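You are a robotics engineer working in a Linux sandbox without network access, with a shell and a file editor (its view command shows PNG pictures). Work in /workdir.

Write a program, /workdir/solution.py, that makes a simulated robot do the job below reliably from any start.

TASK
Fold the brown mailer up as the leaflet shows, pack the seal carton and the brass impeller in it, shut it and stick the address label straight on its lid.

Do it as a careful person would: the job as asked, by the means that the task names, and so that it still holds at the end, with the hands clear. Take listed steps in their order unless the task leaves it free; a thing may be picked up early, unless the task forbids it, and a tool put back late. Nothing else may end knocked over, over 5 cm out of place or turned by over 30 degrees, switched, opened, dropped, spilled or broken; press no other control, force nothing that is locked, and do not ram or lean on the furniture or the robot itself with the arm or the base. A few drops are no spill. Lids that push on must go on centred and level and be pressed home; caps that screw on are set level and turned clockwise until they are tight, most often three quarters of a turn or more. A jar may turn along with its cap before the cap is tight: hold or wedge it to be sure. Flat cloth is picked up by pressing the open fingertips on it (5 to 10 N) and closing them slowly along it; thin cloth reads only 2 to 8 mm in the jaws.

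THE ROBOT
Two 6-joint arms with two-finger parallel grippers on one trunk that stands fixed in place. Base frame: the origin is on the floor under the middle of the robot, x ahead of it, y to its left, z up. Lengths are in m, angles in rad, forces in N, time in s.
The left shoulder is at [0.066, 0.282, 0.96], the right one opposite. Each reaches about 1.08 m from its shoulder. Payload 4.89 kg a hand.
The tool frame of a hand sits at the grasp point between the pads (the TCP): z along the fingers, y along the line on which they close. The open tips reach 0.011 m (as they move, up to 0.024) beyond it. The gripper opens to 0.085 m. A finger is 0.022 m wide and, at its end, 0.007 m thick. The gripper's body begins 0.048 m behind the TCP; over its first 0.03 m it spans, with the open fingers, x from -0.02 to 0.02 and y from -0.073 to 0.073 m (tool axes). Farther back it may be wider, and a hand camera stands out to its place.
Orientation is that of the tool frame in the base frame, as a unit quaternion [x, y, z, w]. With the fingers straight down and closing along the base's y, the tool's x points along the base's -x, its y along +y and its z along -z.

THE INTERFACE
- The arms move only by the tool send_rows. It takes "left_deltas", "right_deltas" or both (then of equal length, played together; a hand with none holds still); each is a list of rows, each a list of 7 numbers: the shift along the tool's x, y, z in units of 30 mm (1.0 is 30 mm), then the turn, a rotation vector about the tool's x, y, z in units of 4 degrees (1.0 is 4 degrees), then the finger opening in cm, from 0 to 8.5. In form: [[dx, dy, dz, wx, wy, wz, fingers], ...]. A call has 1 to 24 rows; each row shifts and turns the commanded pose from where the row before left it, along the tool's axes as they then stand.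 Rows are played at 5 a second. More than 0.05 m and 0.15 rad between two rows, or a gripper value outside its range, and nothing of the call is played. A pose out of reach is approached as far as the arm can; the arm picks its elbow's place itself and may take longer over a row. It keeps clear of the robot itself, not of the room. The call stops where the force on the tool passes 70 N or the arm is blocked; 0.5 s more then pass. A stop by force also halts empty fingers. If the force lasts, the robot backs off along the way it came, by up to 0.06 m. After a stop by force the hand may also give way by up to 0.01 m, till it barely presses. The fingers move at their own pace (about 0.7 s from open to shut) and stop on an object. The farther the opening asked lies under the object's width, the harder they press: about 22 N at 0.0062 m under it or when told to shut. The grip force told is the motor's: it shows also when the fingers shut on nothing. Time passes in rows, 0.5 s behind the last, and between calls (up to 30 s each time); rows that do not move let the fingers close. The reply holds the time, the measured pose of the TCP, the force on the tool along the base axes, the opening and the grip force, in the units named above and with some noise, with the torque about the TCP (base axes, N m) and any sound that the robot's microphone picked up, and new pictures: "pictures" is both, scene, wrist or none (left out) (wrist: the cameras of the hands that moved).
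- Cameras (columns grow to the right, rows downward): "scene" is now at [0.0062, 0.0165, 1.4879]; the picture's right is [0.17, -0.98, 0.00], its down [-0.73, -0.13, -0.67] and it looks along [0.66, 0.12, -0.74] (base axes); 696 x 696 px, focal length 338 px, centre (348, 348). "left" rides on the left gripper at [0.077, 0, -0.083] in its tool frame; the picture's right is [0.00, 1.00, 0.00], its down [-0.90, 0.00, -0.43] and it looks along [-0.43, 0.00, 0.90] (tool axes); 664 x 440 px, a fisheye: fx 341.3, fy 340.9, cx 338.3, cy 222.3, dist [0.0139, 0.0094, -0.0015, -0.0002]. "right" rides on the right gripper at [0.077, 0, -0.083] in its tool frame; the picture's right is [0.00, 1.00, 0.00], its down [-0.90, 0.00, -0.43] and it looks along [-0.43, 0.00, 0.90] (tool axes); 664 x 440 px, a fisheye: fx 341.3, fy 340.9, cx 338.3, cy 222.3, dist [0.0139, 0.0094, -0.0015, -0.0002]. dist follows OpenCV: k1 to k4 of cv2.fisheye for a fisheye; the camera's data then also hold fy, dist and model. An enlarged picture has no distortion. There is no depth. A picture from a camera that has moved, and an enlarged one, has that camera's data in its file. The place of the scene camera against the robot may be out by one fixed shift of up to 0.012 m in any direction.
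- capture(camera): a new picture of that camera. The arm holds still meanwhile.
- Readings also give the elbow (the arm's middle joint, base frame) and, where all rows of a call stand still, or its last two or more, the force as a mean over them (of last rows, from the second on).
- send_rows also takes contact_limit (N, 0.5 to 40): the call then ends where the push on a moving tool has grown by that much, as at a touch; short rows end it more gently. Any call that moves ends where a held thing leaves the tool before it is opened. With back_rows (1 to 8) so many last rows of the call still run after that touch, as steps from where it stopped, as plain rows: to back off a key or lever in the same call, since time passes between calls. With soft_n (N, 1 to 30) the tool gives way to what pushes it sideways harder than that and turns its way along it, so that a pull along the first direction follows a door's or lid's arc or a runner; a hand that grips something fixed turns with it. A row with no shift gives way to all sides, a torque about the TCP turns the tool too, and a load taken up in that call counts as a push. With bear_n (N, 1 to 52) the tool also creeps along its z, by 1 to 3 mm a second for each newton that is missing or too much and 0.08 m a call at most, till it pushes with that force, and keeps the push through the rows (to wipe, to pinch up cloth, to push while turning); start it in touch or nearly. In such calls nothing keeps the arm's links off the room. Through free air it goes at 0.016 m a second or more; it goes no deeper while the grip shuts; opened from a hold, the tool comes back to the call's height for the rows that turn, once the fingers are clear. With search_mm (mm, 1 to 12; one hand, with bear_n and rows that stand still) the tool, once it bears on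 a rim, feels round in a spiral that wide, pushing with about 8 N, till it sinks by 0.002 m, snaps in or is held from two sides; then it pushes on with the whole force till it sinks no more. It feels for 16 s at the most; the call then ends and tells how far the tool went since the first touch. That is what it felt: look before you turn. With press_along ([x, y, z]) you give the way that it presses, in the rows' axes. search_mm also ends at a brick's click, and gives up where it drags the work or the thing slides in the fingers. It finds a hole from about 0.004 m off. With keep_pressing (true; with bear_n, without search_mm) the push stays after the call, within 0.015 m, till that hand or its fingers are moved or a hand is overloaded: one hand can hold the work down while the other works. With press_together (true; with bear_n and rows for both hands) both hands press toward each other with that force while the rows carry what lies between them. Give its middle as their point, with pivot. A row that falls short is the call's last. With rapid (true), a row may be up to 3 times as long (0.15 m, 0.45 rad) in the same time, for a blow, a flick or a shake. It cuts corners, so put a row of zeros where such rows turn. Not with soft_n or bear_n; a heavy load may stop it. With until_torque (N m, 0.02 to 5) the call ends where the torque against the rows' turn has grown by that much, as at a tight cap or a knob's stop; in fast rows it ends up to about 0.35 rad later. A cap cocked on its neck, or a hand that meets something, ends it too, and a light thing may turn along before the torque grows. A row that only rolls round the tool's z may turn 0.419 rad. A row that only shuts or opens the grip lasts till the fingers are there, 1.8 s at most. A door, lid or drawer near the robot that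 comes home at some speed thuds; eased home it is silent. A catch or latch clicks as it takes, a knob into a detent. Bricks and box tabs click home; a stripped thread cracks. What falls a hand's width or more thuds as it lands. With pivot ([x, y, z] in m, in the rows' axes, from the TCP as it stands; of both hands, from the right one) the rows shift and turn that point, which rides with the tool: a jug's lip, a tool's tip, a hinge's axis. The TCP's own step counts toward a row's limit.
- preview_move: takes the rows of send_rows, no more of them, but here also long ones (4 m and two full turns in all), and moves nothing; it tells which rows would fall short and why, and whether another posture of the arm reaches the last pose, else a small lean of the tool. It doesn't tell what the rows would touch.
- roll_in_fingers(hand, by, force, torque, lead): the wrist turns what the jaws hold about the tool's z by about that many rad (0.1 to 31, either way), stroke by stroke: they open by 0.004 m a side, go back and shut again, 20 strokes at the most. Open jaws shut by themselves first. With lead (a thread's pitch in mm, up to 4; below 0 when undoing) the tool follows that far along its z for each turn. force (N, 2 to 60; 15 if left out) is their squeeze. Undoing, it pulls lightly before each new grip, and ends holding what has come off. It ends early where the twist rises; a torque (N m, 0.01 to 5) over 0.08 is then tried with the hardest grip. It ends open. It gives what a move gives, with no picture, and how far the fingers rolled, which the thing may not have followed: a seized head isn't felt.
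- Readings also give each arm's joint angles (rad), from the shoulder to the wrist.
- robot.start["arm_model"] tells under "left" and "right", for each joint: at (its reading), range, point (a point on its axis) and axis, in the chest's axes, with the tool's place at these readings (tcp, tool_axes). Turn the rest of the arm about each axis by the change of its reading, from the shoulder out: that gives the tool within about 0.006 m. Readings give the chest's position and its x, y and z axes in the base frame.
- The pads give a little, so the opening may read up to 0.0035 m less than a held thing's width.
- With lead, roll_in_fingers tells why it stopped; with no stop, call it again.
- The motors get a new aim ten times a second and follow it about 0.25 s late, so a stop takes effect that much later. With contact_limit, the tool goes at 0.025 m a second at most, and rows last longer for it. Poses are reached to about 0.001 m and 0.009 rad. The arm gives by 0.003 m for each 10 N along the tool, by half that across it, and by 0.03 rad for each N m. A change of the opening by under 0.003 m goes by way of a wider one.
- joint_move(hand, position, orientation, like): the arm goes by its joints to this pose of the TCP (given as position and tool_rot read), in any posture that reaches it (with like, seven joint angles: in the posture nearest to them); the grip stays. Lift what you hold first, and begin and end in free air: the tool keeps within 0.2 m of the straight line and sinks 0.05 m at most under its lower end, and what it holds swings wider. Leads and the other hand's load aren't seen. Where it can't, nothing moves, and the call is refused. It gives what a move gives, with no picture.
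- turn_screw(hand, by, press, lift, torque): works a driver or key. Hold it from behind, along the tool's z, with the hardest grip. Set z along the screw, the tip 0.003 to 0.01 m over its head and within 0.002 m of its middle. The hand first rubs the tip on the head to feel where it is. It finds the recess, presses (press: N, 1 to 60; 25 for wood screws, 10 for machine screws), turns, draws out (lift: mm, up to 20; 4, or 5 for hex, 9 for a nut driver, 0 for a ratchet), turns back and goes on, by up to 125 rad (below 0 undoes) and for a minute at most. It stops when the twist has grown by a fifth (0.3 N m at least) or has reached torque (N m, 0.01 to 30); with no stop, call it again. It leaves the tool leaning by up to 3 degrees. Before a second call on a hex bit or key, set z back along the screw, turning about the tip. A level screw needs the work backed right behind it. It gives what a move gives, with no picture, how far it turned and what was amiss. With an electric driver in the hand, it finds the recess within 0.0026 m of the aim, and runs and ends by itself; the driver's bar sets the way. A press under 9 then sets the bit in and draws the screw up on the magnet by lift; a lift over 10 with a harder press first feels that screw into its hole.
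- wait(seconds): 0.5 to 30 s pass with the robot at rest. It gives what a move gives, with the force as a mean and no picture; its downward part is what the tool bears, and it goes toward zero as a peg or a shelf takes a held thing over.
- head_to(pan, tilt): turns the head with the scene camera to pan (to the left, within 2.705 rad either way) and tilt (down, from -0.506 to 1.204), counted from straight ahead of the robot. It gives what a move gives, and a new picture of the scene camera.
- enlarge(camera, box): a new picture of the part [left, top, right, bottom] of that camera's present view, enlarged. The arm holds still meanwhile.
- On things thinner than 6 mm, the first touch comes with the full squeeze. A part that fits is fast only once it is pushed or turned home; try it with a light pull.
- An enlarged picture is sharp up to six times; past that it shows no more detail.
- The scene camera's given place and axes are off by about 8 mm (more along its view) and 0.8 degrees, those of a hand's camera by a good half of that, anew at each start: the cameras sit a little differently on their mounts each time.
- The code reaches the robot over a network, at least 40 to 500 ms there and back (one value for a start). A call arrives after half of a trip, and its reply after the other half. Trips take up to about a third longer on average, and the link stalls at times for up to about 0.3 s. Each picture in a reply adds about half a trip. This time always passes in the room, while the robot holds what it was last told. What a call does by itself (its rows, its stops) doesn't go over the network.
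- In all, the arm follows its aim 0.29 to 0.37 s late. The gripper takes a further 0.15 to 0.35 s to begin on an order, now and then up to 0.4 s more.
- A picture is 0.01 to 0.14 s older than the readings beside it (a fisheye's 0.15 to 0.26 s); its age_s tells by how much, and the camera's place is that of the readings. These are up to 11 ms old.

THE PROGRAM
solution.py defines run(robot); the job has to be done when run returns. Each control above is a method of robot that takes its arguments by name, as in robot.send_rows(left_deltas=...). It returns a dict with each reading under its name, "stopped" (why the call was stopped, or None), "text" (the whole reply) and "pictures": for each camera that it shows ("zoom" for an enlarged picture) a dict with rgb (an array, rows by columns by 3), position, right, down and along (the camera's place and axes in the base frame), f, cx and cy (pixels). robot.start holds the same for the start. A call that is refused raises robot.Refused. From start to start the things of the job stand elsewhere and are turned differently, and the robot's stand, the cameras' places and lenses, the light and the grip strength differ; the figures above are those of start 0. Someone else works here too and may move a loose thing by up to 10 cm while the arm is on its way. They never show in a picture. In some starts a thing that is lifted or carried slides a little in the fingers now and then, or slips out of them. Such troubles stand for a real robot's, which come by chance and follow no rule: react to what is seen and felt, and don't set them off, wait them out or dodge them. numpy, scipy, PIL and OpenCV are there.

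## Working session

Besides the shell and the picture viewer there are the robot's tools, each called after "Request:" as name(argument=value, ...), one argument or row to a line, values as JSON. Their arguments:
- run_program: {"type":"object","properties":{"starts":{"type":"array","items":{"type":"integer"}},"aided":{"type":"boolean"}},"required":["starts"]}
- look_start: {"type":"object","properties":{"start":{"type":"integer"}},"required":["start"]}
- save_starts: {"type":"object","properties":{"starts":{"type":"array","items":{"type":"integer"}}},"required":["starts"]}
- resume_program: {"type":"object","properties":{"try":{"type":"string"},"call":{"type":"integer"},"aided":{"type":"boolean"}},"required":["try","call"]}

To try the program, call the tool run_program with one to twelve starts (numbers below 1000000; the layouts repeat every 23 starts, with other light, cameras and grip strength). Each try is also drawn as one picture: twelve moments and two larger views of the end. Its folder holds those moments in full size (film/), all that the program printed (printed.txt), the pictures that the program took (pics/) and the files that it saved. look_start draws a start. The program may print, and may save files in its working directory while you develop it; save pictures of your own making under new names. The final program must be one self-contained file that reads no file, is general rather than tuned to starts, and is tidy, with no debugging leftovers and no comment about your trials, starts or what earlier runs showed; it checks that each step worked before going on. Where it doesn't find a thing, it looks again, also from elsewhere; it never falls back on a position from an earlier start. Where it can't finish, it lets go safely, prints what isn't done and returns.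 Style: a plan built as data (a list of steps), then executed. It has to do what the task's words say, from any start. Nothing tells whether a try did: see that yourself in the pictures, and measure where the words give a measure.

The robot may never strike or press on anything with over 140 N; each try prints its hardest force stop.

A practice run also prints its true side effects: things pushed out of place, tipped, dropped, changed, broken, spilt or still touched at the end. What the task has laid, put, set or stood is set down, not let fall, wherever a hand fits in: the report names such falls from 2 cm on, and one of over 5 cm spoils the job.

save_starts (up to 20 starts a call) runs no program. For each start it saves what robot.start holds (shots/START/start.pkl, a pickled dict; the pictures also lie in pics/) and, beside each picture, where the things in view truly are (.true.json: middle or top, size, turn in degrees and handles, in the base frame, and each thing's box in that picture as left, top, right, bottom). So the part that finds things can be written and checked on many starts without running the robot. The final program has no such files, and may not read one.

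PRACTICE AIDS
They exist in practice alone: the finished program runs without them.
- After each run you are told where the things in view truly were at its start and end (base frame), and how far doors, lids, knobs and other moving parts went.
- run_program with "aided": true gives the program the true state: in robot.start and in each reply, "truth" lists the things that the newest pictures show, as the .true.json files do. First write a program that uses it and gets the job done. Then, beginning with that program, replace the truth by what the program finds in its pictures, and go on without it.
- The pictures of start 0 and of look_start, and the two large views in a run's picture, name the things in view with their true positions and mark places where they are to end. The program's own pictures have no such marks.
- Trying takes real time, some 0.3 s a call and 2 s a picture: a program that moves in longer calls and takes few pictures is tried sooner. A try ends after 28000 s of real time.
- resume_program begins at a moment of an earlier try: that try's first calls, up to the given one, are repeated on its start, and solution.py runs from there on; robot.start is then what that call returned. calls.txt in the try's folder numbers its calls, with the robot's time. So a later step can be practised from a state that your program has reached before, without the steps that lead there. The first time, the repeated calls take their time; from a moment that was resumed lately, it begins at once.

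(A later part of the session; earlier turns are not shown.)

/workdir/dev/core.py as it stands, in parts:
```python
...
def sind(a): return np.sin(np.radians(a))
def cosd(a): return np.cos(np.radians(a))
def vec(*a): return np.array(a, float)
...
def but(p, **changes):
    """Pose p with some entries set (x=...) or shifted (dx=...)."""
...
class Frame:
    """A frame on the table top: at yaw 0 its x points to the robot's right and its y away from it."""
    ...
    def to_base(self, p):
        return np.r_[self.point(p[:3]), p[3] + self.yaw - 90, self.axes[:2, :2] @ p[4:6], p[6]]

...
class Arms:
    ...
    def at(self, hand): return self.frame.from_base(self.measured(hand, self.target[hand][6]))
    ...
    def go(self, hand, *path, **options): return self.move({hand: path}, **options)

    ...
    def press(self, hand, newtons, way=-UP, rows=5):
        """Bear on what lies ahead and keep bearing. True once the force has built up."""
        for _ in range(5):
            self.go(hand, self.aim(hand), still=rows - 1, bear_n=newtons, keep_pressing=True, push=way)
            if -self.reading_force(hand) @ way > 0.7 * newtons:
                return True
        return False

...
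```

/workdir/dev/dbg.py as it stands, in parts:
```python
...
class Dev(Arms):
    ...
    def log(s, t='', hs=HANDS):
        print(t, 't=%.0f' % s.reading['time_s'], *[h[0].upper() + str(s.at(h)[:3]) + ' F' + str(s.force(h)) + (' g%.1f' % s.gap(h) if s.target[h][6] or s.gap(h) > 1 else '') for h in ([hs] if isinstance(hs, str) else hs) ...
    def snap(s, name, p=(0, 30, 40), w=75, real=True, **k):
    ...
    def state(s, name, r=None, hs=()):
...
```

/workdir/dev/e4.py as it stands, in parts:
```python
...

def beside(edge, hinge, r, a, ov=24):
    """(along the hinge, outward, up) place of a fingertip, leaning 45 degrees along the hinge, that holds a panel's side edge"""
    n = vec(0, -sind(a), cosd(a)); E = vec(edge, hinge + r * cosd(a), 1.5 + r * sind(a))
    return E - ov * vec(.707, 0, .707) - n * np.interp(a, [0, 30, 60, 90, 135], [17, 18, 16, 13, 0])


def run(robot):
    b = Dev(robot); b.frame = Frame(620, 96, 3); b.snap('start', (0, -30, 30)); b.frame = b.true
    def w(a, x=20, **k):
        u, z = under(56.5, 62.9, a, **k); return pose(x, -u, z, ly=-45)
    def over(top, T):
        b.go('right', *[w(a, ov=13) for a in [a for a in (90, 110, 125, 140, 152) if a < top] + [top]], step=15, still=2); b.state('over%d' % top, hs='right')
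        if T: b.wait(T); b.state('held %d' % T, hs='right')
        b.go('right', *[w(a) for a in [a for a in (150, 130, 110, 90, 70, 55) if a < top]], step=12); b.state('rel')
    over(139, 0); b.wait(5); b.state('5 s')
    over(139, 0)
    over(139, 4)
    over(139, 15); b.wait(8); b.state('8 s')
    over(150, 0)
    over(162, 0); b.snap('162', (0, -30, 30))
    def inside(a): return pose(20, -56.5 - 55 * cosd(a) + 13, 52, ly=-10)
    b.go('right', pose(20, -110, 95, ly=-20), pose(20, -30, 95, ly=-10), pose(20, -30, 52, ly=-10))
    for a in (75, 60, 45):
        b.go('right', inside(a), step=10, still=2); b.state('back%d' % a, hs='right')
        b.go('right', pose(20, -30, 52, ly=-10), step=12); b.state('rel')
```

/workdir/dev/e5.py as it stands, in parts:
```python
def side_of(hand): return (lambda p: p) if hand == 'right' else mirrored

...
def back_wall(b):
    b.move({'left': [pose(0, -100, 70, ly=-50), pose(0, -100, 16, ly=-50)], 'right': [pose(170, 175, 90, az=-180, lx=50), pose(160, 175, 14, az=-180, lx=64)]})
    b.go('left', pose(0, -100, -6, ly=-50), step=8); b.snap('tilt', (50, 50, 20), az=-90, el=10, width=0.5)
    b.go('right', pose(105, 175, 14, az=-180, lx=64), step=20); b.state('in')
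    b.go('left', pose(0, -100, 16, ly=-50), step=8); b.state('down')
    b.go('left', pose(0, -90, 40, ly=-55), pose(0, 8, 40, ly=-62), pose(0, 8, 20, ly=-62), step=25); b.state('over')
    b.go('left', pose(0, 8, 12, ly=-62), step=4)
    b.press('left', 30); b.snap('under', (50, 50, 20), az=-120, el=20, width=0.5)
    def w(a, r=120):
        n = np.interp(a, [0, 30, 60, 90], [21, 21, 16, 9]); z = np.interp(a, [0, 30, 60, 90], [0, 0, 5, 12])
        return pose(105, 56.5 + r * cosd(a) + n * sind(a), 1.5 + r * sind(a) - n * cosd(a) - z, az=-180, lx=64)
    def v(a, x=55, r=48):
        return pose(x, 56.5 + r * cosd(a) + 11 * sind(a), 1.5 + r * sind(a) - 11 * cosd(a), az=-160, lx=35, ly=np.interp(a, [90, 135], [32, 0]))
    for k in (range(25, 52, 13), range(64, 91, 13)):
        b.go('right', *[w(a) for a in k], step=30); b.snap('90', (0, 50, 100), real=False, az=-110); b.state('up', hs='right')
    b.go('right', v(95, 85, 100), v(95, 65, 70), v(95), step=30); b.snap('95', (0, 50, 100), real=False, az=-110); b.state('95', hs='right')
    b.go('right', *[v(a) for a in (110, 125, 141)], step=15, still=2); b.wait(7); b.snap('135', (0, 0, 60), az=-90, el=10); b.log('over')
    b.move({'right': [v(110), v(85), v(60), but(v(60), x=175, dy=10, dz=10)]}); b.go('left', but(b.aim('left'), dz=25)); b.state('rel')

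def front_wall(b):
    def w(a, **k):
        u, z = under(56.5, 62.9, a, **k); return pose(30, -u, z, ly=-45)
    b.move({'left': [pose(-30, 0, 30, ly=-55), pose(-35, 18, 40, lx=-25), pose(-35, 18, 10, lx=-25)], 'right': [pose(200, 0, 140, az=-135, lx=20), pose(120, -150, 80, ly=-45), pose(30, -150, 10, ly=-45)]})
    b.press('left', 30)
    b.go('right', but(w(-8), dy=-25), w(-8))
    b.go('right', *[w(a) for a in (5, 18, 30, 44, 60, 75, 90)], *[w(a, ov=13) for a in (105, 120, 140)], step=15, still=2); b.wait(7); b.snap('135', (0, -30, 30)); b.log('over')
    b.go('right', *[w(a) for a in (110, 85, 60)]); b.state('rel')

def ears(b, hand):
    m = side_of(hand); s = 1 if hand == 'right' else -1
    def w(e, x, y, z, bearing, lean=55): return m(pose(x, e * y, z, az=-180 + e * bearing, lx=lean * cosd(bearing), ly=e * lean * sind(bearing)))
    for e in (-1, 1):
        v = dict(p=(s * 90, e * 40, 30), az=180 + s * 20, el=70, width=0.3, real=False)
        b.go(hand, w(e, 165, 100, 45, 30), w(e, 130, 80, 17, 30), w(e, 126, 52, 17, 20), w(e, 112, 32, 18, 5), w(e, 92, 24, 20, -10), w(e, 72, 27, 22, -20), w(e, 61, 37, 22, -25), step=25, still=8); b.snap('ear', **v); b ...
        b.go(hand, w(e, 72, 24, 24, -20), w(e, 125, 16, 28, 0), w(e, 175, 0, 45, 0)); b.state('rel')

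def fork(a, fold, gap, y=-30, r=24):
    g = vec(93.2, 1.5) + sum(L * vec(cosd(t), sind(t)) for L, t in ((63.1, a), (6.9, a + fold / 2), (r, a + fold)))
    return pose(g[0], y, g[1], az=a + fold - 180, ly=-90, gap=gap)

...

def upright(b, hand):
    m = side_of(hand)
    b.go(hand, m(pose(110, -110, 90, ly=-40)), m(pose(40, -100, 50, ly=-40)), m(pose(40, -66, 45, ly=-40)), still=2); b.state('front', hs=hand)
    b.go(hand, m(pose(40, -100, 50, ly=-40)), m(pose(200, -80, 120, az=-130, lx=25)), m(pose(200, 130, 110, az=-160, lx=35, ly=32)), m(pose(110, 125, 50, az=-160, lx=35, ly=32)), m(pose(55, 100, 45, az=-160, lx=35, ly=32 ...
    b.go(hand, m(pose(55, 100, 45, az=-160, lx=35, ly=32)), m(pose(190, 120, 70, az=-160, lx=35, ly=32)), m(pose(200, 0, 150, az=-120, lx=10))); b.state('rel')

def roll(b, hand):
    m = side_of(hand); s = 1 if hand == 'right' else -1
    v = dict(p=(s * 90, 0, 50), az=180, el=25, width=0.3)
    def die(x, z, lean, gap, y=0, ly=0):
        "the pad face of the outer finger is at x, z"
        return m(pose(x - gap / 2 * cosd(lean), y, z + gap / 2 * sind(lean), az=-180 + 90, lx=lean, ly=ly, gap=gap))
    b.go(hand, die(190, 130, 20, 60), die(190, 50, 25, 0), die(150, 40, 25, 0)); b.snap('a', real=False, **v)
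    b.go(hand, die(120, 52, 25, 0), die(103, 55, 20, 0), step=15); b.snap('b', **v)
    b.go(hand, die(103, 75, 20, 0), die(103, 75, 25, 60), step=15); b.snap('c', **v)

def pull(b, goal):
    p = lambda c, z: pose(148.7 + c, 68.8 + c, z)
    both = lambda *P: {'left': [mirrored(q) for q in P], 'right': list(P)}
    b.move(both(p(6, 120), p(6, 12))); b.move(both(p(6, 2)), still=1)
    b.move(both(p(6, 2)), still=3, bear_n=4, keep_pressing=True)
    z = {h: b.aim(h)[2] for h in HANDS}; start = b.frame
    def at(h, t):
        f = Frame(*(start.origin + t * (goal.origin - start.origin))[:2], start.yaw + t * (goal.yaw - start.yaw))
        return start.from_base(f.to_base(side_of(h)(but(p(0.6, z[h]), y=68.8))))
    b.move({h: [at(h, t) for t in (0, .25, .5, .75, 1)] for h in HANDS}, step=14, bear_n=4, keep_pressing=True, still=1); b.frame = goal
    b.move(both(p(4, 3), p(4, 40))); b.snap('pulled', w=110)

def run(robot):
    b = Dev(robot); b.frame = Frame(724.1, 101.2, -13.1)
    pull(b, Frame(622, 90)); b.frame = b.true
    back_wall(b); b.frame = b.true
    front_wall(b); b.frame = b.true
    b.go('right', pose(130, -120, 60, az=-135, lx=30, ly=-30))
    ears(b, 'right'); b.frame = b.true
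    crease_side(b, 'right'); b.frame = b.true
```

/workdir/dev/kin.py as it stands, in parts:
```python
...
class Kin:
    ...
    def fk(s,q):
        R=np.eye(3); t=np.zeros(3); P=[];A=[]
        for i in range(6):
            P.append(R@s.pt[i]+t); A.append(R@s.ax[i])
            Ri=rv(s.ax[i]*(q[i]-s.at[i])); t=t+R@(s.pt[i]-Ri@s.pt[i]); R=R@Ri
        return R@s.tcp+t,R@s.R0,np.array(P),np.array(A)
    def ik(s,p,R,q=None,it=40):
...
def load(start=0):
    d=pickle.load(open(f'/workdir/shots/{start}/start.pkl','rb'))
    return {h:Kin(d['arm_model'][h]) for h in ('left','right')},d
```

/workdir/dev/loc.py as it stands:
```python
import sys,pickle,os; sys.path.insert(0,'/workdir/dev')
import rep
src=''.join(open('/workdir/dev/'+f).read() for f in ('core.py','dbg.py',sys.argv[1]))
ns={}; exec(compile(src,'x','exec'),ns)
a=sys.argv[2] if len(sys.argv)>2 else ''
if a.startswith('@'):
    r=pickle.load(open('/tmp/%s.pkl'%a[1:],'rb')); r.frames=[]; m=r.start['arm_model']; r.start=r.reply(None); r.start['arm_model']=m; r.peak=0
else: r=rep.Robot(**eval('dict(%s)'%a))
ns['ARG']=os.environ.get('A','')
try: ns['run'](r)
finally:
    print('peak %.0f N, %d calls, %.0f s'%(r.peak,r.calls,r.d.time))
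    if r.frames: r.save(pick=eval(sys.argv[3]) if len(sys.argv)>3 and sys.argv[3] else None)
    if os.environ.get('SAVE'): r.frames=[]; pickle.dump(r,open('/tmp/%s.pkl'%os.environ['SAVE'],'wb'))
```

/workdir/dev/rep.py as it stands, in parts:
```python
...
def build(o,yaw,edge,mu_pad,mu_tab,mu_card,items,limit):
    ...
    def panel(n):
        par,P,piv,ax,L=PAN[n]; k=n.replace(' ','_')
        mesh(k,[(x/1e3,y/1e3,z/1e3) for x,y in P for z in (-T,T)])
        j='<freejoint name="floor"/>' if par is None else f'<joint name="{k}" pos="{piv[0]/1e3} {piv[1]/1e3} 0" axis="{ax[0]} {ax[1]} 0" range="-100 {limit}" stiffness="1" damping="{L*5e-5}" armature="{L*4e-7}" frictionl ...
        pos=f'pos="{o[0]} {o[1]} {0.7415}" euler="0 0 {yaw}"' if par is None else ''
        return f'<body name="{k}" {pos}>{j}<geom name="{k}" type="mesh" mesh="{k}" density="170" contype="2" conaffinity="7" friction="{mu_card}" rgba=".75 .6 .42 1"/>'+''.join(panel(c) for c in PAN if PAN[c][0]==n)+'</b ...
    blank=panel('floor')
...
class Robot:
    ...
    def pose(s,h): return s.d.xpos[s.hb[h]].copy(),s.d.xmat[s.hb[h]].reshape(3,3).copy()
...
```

View /tmp/a.png

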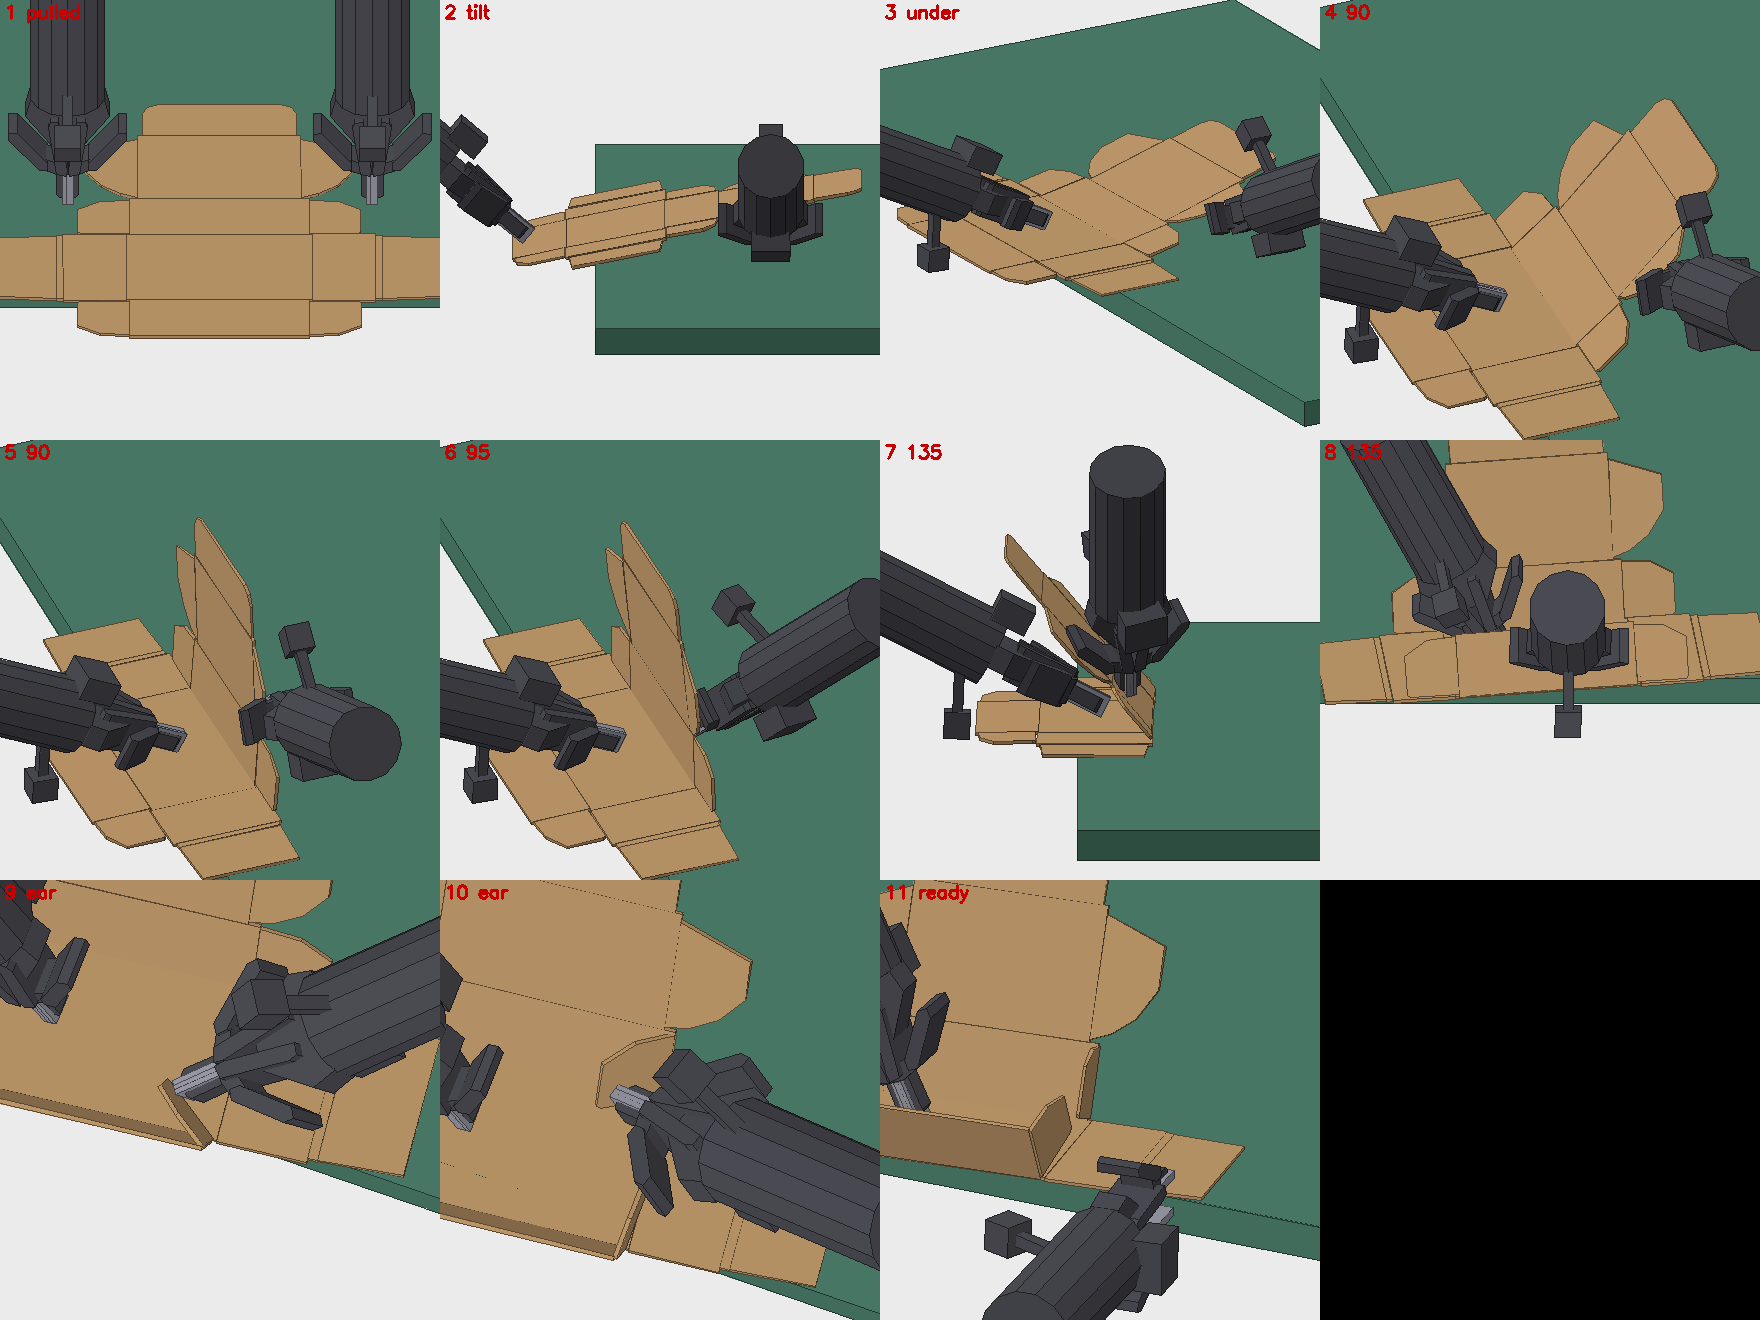

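```bash
cd /workdir/dev; python3 - <<'E'
from kin import *
np.set_printoptions(precision=2,suppress=True,linewidth=200)
ns={}; exec(open('core.py').read(),ns)
K,d=load(0)
for h in K: print(h,K[h].rng.tolist(), K[h].at); print(K[h].pt)
F=ns['Frame'](622,90)
for h,m in (('right',lambda p:p),('left',ns['mirrored'])):
  for ly in (-60,-70,-80,-90):
    for yawd in (0,20,40):
      q=K[h].at.copy(); out=[]
      for t in np.linspace(0,1,12):
        p=F.to_base(m(ns['pose'](187,-30,0,az=-90-90*t,ly=ly*t*ns['cosd'](yawd),lx=-ly*t*ns['sind'](yawd))))
        c,R=ns['tcp'](p); q,e=K[h].ik(c/1000,R,q)
      print(h,ly,yawd,q,'%.3f'%e, K[h].fk(q)[2][3:,:].round(2).tolist())
E
```

```text
left [[-2.96706, 2.96706], [-1.65806, 1.95477], [0.03491, 2.86234], [-1.15192, 4.76475], [-2.96706, 2.96706], [-3.05433, 3.05433]] [-0.04  0.26  1.52  1.78  1.57 -0.04]
[[0.06 0.42 0.96]
 [0.07 0.28 0.96]
 [0.17 0.42 1.37]
 [0.55 0.43 1.29]
 [0.56 0.31 1.29]
 [0.66 0.31 1.19]]
right [[-2.96706, 2.96706], [-1.65806, 1.95477], [0.03491, 2.86234], [-1.15192, 4.76475], [-2.96706, 2.96706], [-3.05433, 3.05433]] [0.15 0.   1.79 1.79 1.57 0.15]
[[ 0.06 -0.42  0.96]
 [ 0.04 -0.28  0.96]
 [ 0.06 -0.41  1.39]
 [ 0.44 -0.35  1.3 ]
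 [ 0.42 -0.23  1.3 ]
 [ 0.52 -0.21  1.2 ]]
right -60 0 [0.51 1.02 2.11 4.12 2.01 1.84] 0.000 [[0.38, -0.23, 0.79], [0.31, -0.12, 0.79], [0.45, -0.1, 0.82]]
right -60 20 [0.32 1.04 2.21 4.29 1.54 1.9 ] 0.000 [[0.37, -0.31, 0.79], [0.33, -0.19, 0.79], [0.46, -0.15, 0.82]]
right -60 40 [0.11 1.03 2.24 4.23 1.07 1.95] 0.000 [[0.37, -0.38, 0.79], [0.36, -0.25, 0.79], [0.48, -0.19, 0.82]]
right -70 0 [0.53 1.16 2.04 4.37 2.07 1.77] 0.000 [[0.37, -0.23, 0.74], [0.31, -0.12, 0.74], [0.44, -0.1, 0.8]]
right -70 20 [0.31 1.18 2.14 4.54 1.54 1.91] 0.000 [[0.36, -0.31, 0.74], [0.32, -0.19, 0.74], [0.45, -0.15, 0.8]]
right -70 40 [0.08 1.18 2.17 4.5  1.   2.03] 0.000 [[0.37, -0.39, 0.74], [0.36, -0.26, 0.74], [0.47, -0.2, 0.8]]
right -80 0 [0.55 1.29 1.93 4.58 2.11 1.68] 0.000 [[0.38, -0.22, 0.69], [0.31, -0.11, 0.69], [0.43, -0.1, 0.77]]
right -80 20 [0.31 1.31 2.05 4.75 1.54 1.91] 0.000 [[0.37, -0.31, 0.69], [0.33, -0.19, 0.69], [0.44, -0.15, 0.77]]
right -80 40 [0.06 1.31 2.07 4.73 0.95 2.14] 0.000 [[0.38, -0.39, 0.69], [0.37, -0.27, 0.69], [0.47, -0.2, 0.77]]
right -90 0 [0.56 1.4  1.8  4.76 2.13 1.57] 0.002 [[0.39, -0.2, 0.64], [0.33, -0.1, 0.64], [0.43, -0.1, 0.74]]
right -90 20 [0.31 1.42 1.93 4.76 1.53 1.92] 0.065 [[0.38, -0.31, 0.64], [0.34, -0.19, 0.64], [0.45, -0.15, 0.72]]
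right -90 40 [0.05 1.43 1.94 4.76 0.93 2.27] 0.064 [[0.39, -0.39, 0.64], [0.39, -0.27, 0.64], [0.48, -0.2, 0.72]]
left -60 0 [0.03 1.08 2.37 4.5  1.6  1.59] 0.000 [[0.32, 0.41, 0.79], [0.31, 0.28, 0.79], [0.45, 0.28, 0.82]]
left -60 20 [-0.23  1.09  2.42  4.48  1.08  1.61] 0.000 [[0.29, 0.47, 0.79], [0.32, 0.34, 0.79], [0.46, 0.33, 0.82]]
left -60 40 [-0.4   1.    2.42  4.09  0.69  1.49] 0.000 [[0.29, 0.51, 0.81], [0.34, 0.39, 0.81], [0.48, 0.37, 0.82]]
left -70 0 [0.03 1.24 2.3  4.75 1.6  1.58] 0.000 [[0.31, 0.41, 0.74], [0.31, 0.28, 0.74], [0.44, 0.28, 0.8]]
left -70 20 [-0.27  1.26  2.34  4.75  1.    1.68] 0.000 [[0.28, 0.47, 0.74], [0.32, 0.35, 0.74], [0.45, 0.33, 0.8]]
left -70 40 [-0.46  1.18  2.34  4.37  0.54  1.61] 0.000 [[0.28, 0.52, 0.76], [0.34, 0.41, 0.76], [0.47, 0.38, 0.8]]
left -80 0 [0.03 1.37 2.2  4.76 1.6  1.58] 0.082 [[0.31, 0.4, 0.69], [0.31, 0.28, 0.69], [0.44, 0.28, 0.74]]
left -80 20 [-0.29  1.4   2.24  4.76  0.94  1.79] 0.086 [[0.28, 0.48, 0.69], [0.32, 0.36, 0.69], [0.45, 0.34, 0.74]]
left -80 40 [-0.49  1.34  2.2   4.67  0.42  1.86] 0.000 [[0.29, 0.54, 0.7], [0.35, 0.43, 0.7], [0.47, 0.38, 0.77]]
left -90 0 [0.03 1.5  2.1  4.76 1.6  1.57] 0.163 [[0.31, 0.4, 0.64], [0.3, 0.28, 0.64], [0.44, 0.28, 0.69]]
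left -90 20 [-0.3   1.53  2.13  4.76  0.92  1.92] 0.172 [[0.28, 0.48, 0.64], [0.32, 0.36, 0.64], [0.45, 0.34, 0.69]]
left -90 40 [-0.5   1.46  2.01  4.76  0.37  2.27] 0.089 [[0.32, 0.56, 0.64], [0.39, 0.45, 0.64], [0.48, 0.39, 0.72]]
```

```bash
cd /workdir/dev; python3 - <<'E'
s=open('e5.py').read()
a=s.index('def fork('); z=s.index('def upright(')
s=s[:a]+'''def beside(edge, hinge, r, a, ov=24):
    n = vec(0, -sind(a), cosd(a)); E = vec(edge, hinge + r * cosd(a), 1.5 + r * sind(a))
    return E - ov * vec(.707, 0, .707) - n * np.interp(a, [0, 30, 60, 90, 135], [17, 18, 16, 13, 0])

def fork(a, fold, gap, r=30):
    g = vec(93.2, 1.5) + sum(L * vec(cosd(t), sind(t)) for L, t in ((63.1, a), (6.9, a + fold / 2), (r, a + fold)))
    return pose(g[0], 0, g[1], lx=90 - a - fold, gap=gap)

def raise_side(b, hand):
    m = side_of(hand); s = 1 if hand == 'right' else -1
    v = dict(p=(s * 100, 0, 50), az=180, el=25, width=0.3)
    def w(a, ov):
        along, u, z = beside(52, 93.2, 104, a, ov); return m(pose(u, -along, z, ly=-45))
    b.go(hand, m(pose(200, -90, 40, ly=-45)), but(w(-3, 20), dy=-30, dz=-15), but(w(-3, 20), dz=-15)); b.snap('ready', real=False, **v)
    b.go(hand, *[w(a, 22) for a in (0, 12, 25, 40, 55, 70, 87)], step=20, still=10); b.snap('85', **v)
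    b.go(hand, *[w(a, 22) for a in (65, 42)], but(w(38, 22), dy=-50, dz=30), step=30); b.state('rel')

def crease_side(b, hand):
    m = side_of(hand); s = 1 if hand == 'right' else -1
    v = dict(p=(s * 120, 0, 50), az=180 + s * 10, el=20, width=0.35)
    f = lambda *a, **k: m(fork(*a, **k))
    b.go(hand, but(f(50, 0, 60, 90), dy=-70), f(50, 0, 60, 90), f(50, 0, 60)); b.snap('ready', real=False, **v)
    b.go(hand, f(50, 0, 4), still=2); b.state('grip', hs=hand)
    b.go(hand, *[f(50 - 35 * min(1, 1.5 * t), 122 * t, 4) for t in np.linspace(0.1, 1, 10)], still=10); b.snap('folded', **v); b.log('folded')
    b.go(hand, *[f(15 + 37 * t, 122 - 57 * t, 4) for t in np.linspace(0.2, 1, 5)]); b.state('back', hs=hand)
    b.go(hand, f(52, 65, 30), still=2); b.go(hand, f(52, 65, 30, 85)); b.snap('free', real=False, **v); b.state('free')

'''+s[z:]
a=s.index('    b.go(hand, die(190, 130'); z=s.index('def pull(')
s=s[:a]+'''    b.go(hand, die(170, 150, 15, 70), die(160, 98, 20, 70)); b.snap('a', real=False, **v)
    b.go(hand, die(115, 100, 20, 70), die(80, 97, 20, 70), die(50, 84, 20, 70), step=20); b.snap('b', **v)
    b.go(hand, die(45, 62, 15, 62), step=10); b.snap('c', **v); b.log('c', hand)
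    b.go(hand, die(50, 42, 8, 48), step=10); b.snap('d', **v); b.log('d', hand)
    b.go(hand, die(66, 34, 0, 28), step=6, still=2); b.snap('e', **v); b.log('e', hand)
    b.go(hand, m(pose(89.8, 0, 30)), still=4); b.snap('pinch', **v); b.log('pinch', hand)
    b.go(hand, m(pose(89.8, 0, 24)), step=3, still=2); b.snap('down', **v); b.log('down', hand)
    b.go(hand, m(pose(89.8, 0, 24, gap=26)), still=2); b.go(hand, m(pose(89.8, 0, 100, gap=26))); b.snap('done', **v)

'''+s[z:]
s=s.replace('''        "the pad face of the outer finger is at x, z"
        return m(pose(x - gap / 2 * cosd(lean), y, z + gap / 2 * sind(lean), az=-180 + 90, lx=lean, ly=ly, gap=gap))''','''        "the pad face of the inner finger ends at x, z"
        return m(pose(x + gap / 2 * cosd(lean), y, z - gap / 2 * sind(lean), lx=lean, ly=ly, gap=gap))''')
a=s.index('def run(robot)')
s=s[:a]+'''def run(robot):
    b = Dev(robot); b.frame = Frame(724.1, 101.2, -13.1); b.verbose = 1
    todo = globals().get('ARG') or 'PBFEScUR'
    if todo[0] != 'P': b.frame = Frame(622, 90); b.snap('start', real=True); b.frame = b.true
    for c in todo:
        {'P': lambda: pull(b, Frame(622, 90)), 'B': lambda: back_wall(b), 'F': lambda: front_wall(b), 'E': lambda: (b.go('right', pose(130, -120, 60, az=-135, lx=30, ly=-30)), ears(b, 'right')),
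         'S': lambda: raise_side(b, 'right'), 'c': lambda: crease_side(b, 'right'), 'U': lambda: upright(b, 'right'), 'R': lambda: roll(b, 'right')}[c](); b.frame = b.true
'''
s=s.replace("    b.press('left', 30)\n    b.go('right', but(w(-8), dy=-25), w(-8))","    b.state('moved'); b.press('left', 30); b.state('held')\n    b.go('right', but(w(-8), dy=-25), w(-8)); b.state('under')")
open('e5.py','w').write(s)
E
A=PB SAVE=s1 python3 loc.py e5.py "" | tail -2;  A=F SAVE=s2 python3 loc.py e5.py @s1
```

```text
  c19 t42 rel @[-2. -4.  1.] -1/0 BW=72 RLW=5 backright-1>back_wall couplerright-1>right_lid_wing padleft-1>floor padleft1>floor padright-1>back_wall
peak 40 N, 18 calls, 42 s
  c0 t42 #1 start @[-3. -3.  2.] -1/0 BW=72 RLW=5 
  c1 t46 moved @[-0.  0.  2.] -0/0 BW=72 RLW=5 
  c2 t48 held @[-0.  0.  2.] 0/0 BW=72 RLW=5 padleft1>floor
  c3 t49 under @[-0.  0.  2.] 0/0 BW=71 RLW=5 padleft1>floor
  c5 t59 #2 135 @[ 1. 14.  2.] 8/0 BW=67 FW=123 RLW=5 padleft1>floor padright-1>front_wall padright1>front_wall
over t=59 L[-36.6  18.6   4.9] F[-1.6  3.1 34.7] R[ 29.4 -27.   27.6] F[ 0.  -2.1  3.6] 
  c6 t61 rel @[ 1. 14.  1.] 8/0 BW=67 FW=74 RLW=5 padleft1>floor padright1>front_wall
peak 37 N, 23 calls, 61 s
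```

```bash
cd /workdir/dev; python3 - <<'E'
s=open('rep.py').read()
s=s.replace('''        return f'<body name="{k}" {pos}>{j}<geom name="{k}" type="mesh" mesh="{k}" density''','''        Q=np.array(P)/1e3; c=(Q.max(0)+Q.min(0))/2; z=(Q.max(0)-Q.min(0))/2
        shape=f'type="box" pos="{c[0]} {c[1]} 0" size="{z[0]} {z[1]} {T/1e3}"' if len(P)==4 and 'inner' not in n else f'type="mesh" mesh="{k}"'
        return f'<body name="{k}" {pos}>{j}<geom name="{k}" {shape} density''')
open('rep.py','w').write(s)
s=open('e5.py').read()
s=s.replace("pose(-35, 18, 40, lx=-25), pose(-35, 18, 10, lx=-25)","pose(-25, 18, 40, lx=-25), pose(-25, 18, 10, lx=-25)").replace("return pose(30, -u, z, ly=-45)","return pose(22, -u, z, ly=-45)").replace("b.verbose = 1","b.verbose = 0")
open('e5.py','w').write(s)
E
A=PBFE SAVE=s1 python3 loc.py e5.py "" | tail -12;  A=ScUR SAVE=s2 python3 loc.py e5.py @s1 "range(1,17)"
```

```text
  c21 t48 held @[-0.  0.  1.] -0/0 BW=76 RLW=5
  c22 t49 under @[-0.  0.  1.] -0/0 BW=76 RLW=5
  c24 t59 #8 135 @[-0.  0.  1.] 0/0 BW=76 FW=135 LFE=-7 RFE=-7 RLW=5
over t=59 L[-25.8  18.3   4.8] F[ 1.6  1.4 35.4] R[ 22.  -29.9  29.7] F[  0.1 -12.9   9.7] 
  c25 t61 rel @[-0.  0.  1.] 0/0 BW=76 FW=80 RLW=5
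  c28 t70 #9 ear @[-0. -0.  1.] -0/0 BW=76 FW=73 RFE=150 RLW=5
  c28 t70 ear @[-0. -0.  1.] -0/0 BW=76 FW=73 RFE=150 RLW=5
  c29 t72 rel @[-0. -0.  1.] -0/0 BW=76 FW=73 RFE=87 RLW=5
  c30 t78 #10 ear @[-0. -0.  1.] 0/0 BW=69 FW=73 RBE=146 RFE=91 RLW=5
  c30 t78 ear @[-0. -0.  1.] 0/0 BW=69 FW=73 RBE=146 RFE=91 RLW=5
  c31 t80 rel @[-0. -0.  1.] 0/0 BW=69 FW=73 RBE=84 RFE=87 RLW=5
peak 40 N, 29 calls, 80 s
  c0 t80 #1 start @[-4. -0.  1.] 1/0 BW=69 FW=73 RBE=84 RFE=87 RLW=5
  c1 t84 #2 ready @[-0. -0.  1.] -0/0 BW=69 FW=73 RBE=83 RFE=87 RLW=4
  c2 t90 #3 85 @[0. 0. 1.] 0/0 BW=69 FW=73 RBE=87 RFE=88 RIW=3 RLW=4 ROW=84 RWT=4
  c3 t92 rel @[0. 0. 1.] 0/0 BW=69 FW=73 RBE=84 RFE=87 RLW=4 ROW=43
  c4 t95 #4 ready @[-0. -0.  1.] 0/0 BW=69 FW=73 RBE=83 RFE=87 RLW=4 ROW=43
  c5 t96 grip @[-0. -0.  1.] 0/0 BW=69 FW=73 RBE=83 RFE=87 RLW=4 ROW=50 R[155.7  -0.8  76.1] F[-0.  -0.  -0.1] g4.1
  ARMS CLOSE 0.011
  c6 t102 #5 folded @[-0. -0.  1.] -0/0 BW=69 FW=73 RBE=83 RFE=87 RIW=72 RLW=4 ROW=46 RWT=20
folded t=102 L[-26.1  17.5   4.8] F[-0.6  0.2 35.3] R[137.6   1.   49.7] F[13.3  0.  16.6] g10.1 
  ARMS CLOSE 0.001
  c7 t103 back @[-0. -0.  1.] -0/0 BW=69 FW=73 RBE=83 RFE=86 RIW=41 RLW=4 ROW=64 RWT=5 R[119.8   1.   82.3] F[-3.1  0.  -8.1] g7.6
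  c9 t106 #6 free @[-0. -0.  1.] -0/0 BW=69 FW=73 RBE=83 RFE=86 RIW=38 RLW=4 ROW=43 RWT=4
  c9 t106 free @[-0. -0.  1.] -0/0 BW=69 FW=73 RBE=83 RFE=86 RIW=38 RLW=4 ROW=43 RWT=4
  c10 t109 front @[ 0. -0.  1.] 0/0 BW=69 FW=89 RBE=83 RFE=86 RIW=38 RLW=4 ROW=43 RWT=4 R[ 39.5 -67.3  47.2] F[ 0.1 -1.1  0.6]
  c11 t114 back @[-1. -3.  1.] -2/0 BW=81 FW=80 LLW=-2 Lid=3 RBE=83 RFE=86 RIW=38 RLW=16 ROW=43 RWT=4 R[56.4 70.6 46.2] F[ 7.5 10.3  2. ]
  c12 t118 rel @[-1. -3.  1.] -2/0 BW=77 FW=80 RBE=83 RFE=86 RIW=37 RLW=5 ROW=43 RWT=3
  c13 t120 #7 a @[0. 0. 1.] -0/0 BW=77 FW=80 RBE=83 RFE=86 RIW=37 RLW=5 ROW=43 RWT=3
  c14 t122 #8 b @[0. 0. 1.] -0/0 BW=76 FW=80 RBE=90 RFE=90 RIW=61 RLW=5 ROW=90 RWT=14
  c15 t123 #9 c @[0. 0. 1.] -0/0 BW=76 FW=80 RBE=91 RFE=90 RIW=85 RLW=5 ROW=90 RWT=18
c t=123 R[75.  -0.9 54. ] F[ 0.6 -0.1  2.5] g62.3 
  c16 t124 #10 d @[0. 0. 1.] -0/0 BW=75 FW=80 RBE=89 RFE=89 RIW=113 RLW=5 ROW=87 RWT=15
d t=124 R[73.5 -0.9 38.6] F[-0.3 -0.1  2.1] g48.3 
  ARMS CLOSE 0.027
  c17 t125 #11 e @[0. 0. 1.] -0/0 BW=76 FW=79 RBE=91 RFE=91 RIW=128 RLW=5 ROW=90 RWT=17
e t=125 R[79.3 -0.9 34.4] F[ 3.1 -0.   4.8] g30.2 
  c18 t127 #12 pinch @[0. 0. 1.] -0/0 BW=76 FW=80 RBE=90 RFE=90 RIW=132 RLW=5 ROW=91 RWT=45
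pinch t=127 R[89.5 -0.8 29.8] F[ 4.6 -0.6  2.7] g9.7 
  c19 t129 #13 down @[-0.  0.  1.] -0/0 BW=77 FW=80 RBE=90 RFE=90 RIW=125 RLW=5 ROW=90 RWT=55
down t=129 R[90.2 -0.8 26.2] F[ 8.2 -0.3 10.4] g8.5 
  c21 t131 #14 done @[-0.  0.  1.] -0/0 BW=77 FW=80 RBE=84 RFE=87 RIW=80 RLW=5 ROW=51 RWT=26
peak 37 N, 50 calls, 131 s
```

View /tmp/a.png

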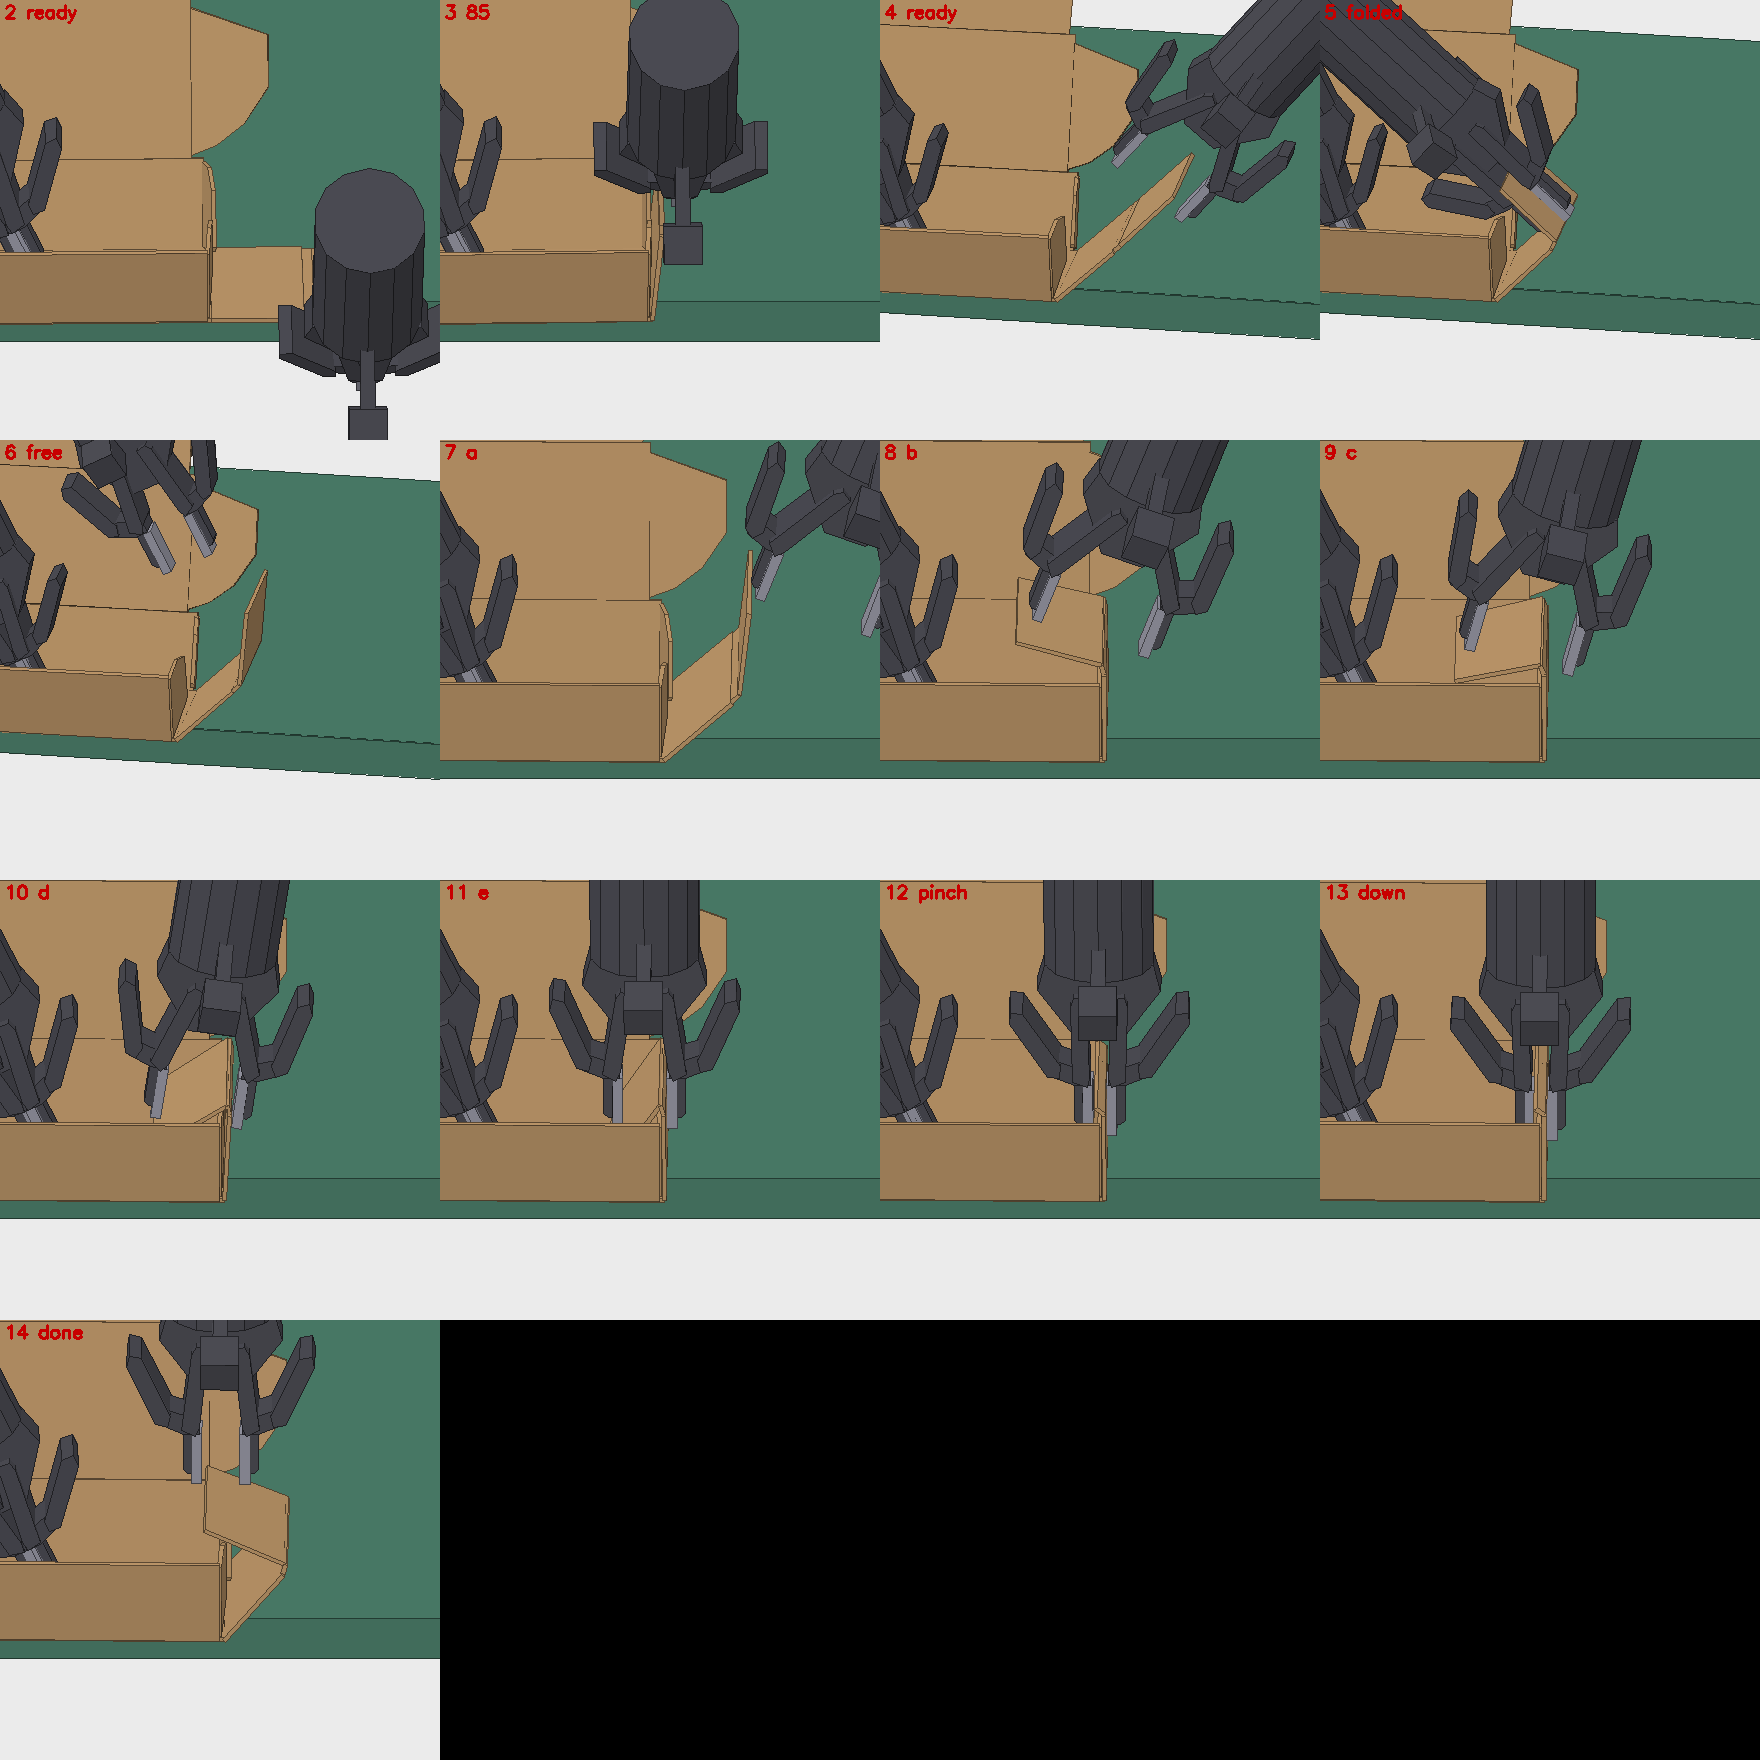

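```bash
cd /workdir/dev; python3 - <<'E'
s=open('e5.py').read()
a=s.index("    b.go(hand, m(pose(40, -100, 50, ly=-40)), m(pose(200, -80"); z=s.index('def roll(')
s=s[:a]+'''    w = lambda x, y, z: m(pose(x, y, z, az=-180, lx=55))
    b.go(hand, m(pose(40, -100, 50, ly=-40)), m(pose(120, -90, 150, az=-130, lx=25)), w(200, 60, 150), w(170, 140, 105), w(108, 135, 100), w(108, 62, 104), still=2); b.state('back', hs=hand)
    b.go(hand, w(108, 100, 102), w(180, 100, 140), m(pose(200, 0, 170, az=-120, lx=10))); b.state('rel')

'''+s[z:]
s=s.replace("die(170, 150, 15, 70), die(160, 98, 20, 70)); b.snap('a', real=False, **v)","die(205, 150, 15, 70), die(200, 85, 20, 70), die(150, 98, 20, 70)); b.snap('a', real=False, **v)")
s=s.replace("'PBFEScUR'","'PBFESUR'")
open('e5.py','w').write(s)
E
A=SUR SAVE=s2 python3 loc.py e5.py @s1 "range(1,17)"; cd ..; cat dev/core.py dev/dbg.py dev/e5.py > solution.py
```

```text
  c0 t80 #1 start @[-4. -0.  1.] 1/0 BW=69 FW=73 RBE=84 RFE=87 RLW=5
  c1 t84 #2 ready @[-0. -0.  1.] -0/0 BW=69 FW=73 RBE=83 RFE=87 RLW=4
  c2 t90 #3 85 @[0. 0. 1.] 0/0 BW=69 FW=73 RBE=87 RFE=88 RIW=3 RLW=4 ROW=84 RWT=4
  c3 t92 rel @[0. 0. 1.] 0/0 BW=69 FW=73 RBE=84 RFE=87 RLW=4 ROW=43
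  c4 t94 front @[-0. -0.  1.] 0/0 BW=69 FW=88 RBE=84 RFE=87 RLW=4 ROW=43 R[ 41.1 -68.2  46.8] F[ 0.4 -1.4  0.6]
  c6 t101 back @[ 0. -0.  1.] -0/0 BW=79 FW=80 LLW=-3 Lid=4 RBE=83 RFE=87 RLW=40 ROW=43 R[107.3  64.7 102.8] F[ 1.1  6.2 -0. ]
  c7 t104 rel @[-0. -0.  1.] -0/0 BW=76 FW=80 RBE=83 RFE=86 RLW=15 ROW=43
  c8 t106 #4 a @[-0.  0.  1.] -0/0 BW=76 FW=80 RBE=83 RFE=86 RLW=15 ROW=43
  c9 t108 #5 b @[-0.  0.  1.] -0/0 BW=76 FW=80 RBE=84 RFE=86 RIW=3 RLW=15 ROW=72 RWT=3
  c10 t109 #6 c @[-0.  0.  1.] -0/0 BW=75 FW=80 RBE=85 RFE=86 RIW=8 RLW=15 ROW=75 RWT=5
c t=109 R[78.  -0.  64.7] F[10.1  0.1 36.6] g65.4 
  c11 t111 #7 d @[-0.  0.  1.] -0/0 BW=75 FW=80 RBE=85 RFE=86 RIW=11 RLW=15 ROW=75 RWT=10
d t=111 R[78.1 -0.  57.1] F[15.9 -0.1 62.5] g64.1 
  ARMS CLOSE 0.027
  c12 t112 #8 e @[-0.  0.  1.] -0/0 BW=75 FW=80 RBE=84 RFE=86 RIW=11 RLW=15 ROW=72 RWT=21
e t=112 R[82.5 -0.  49.5] F[16.1  0.1 53. ] g64.4 
  c13 t114 #9 pinch @[-0.  0.  1.] -0/0 BW=75 FW=80 RBE=84 RFE=86 RIW=10 RLW=15 ROW=59 RWT=34
pinch t=114 R[94.2 -0.1 43.4] F[25.4  0.6 46.2] g65.4 
  c14 t115 #10 down @[-1.  0.  1.] -0/0 BW=75 FW=80 RBE=84 RFE=86 RIW=13 RLW=15 ROW=54 RWT=41
down t=115 R[95.5 -0.1 37.1] F[31.2  0.4 45.8] g73.3 
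  c16 t118 #11 done @[-1.  0.  1.] -0/0 BW=75 FW=79 RBE=86 RFE=87 RIW=2 RLW=15 ROW=78 RWT=20
peak 65 N, 45 calls, 118 s
```

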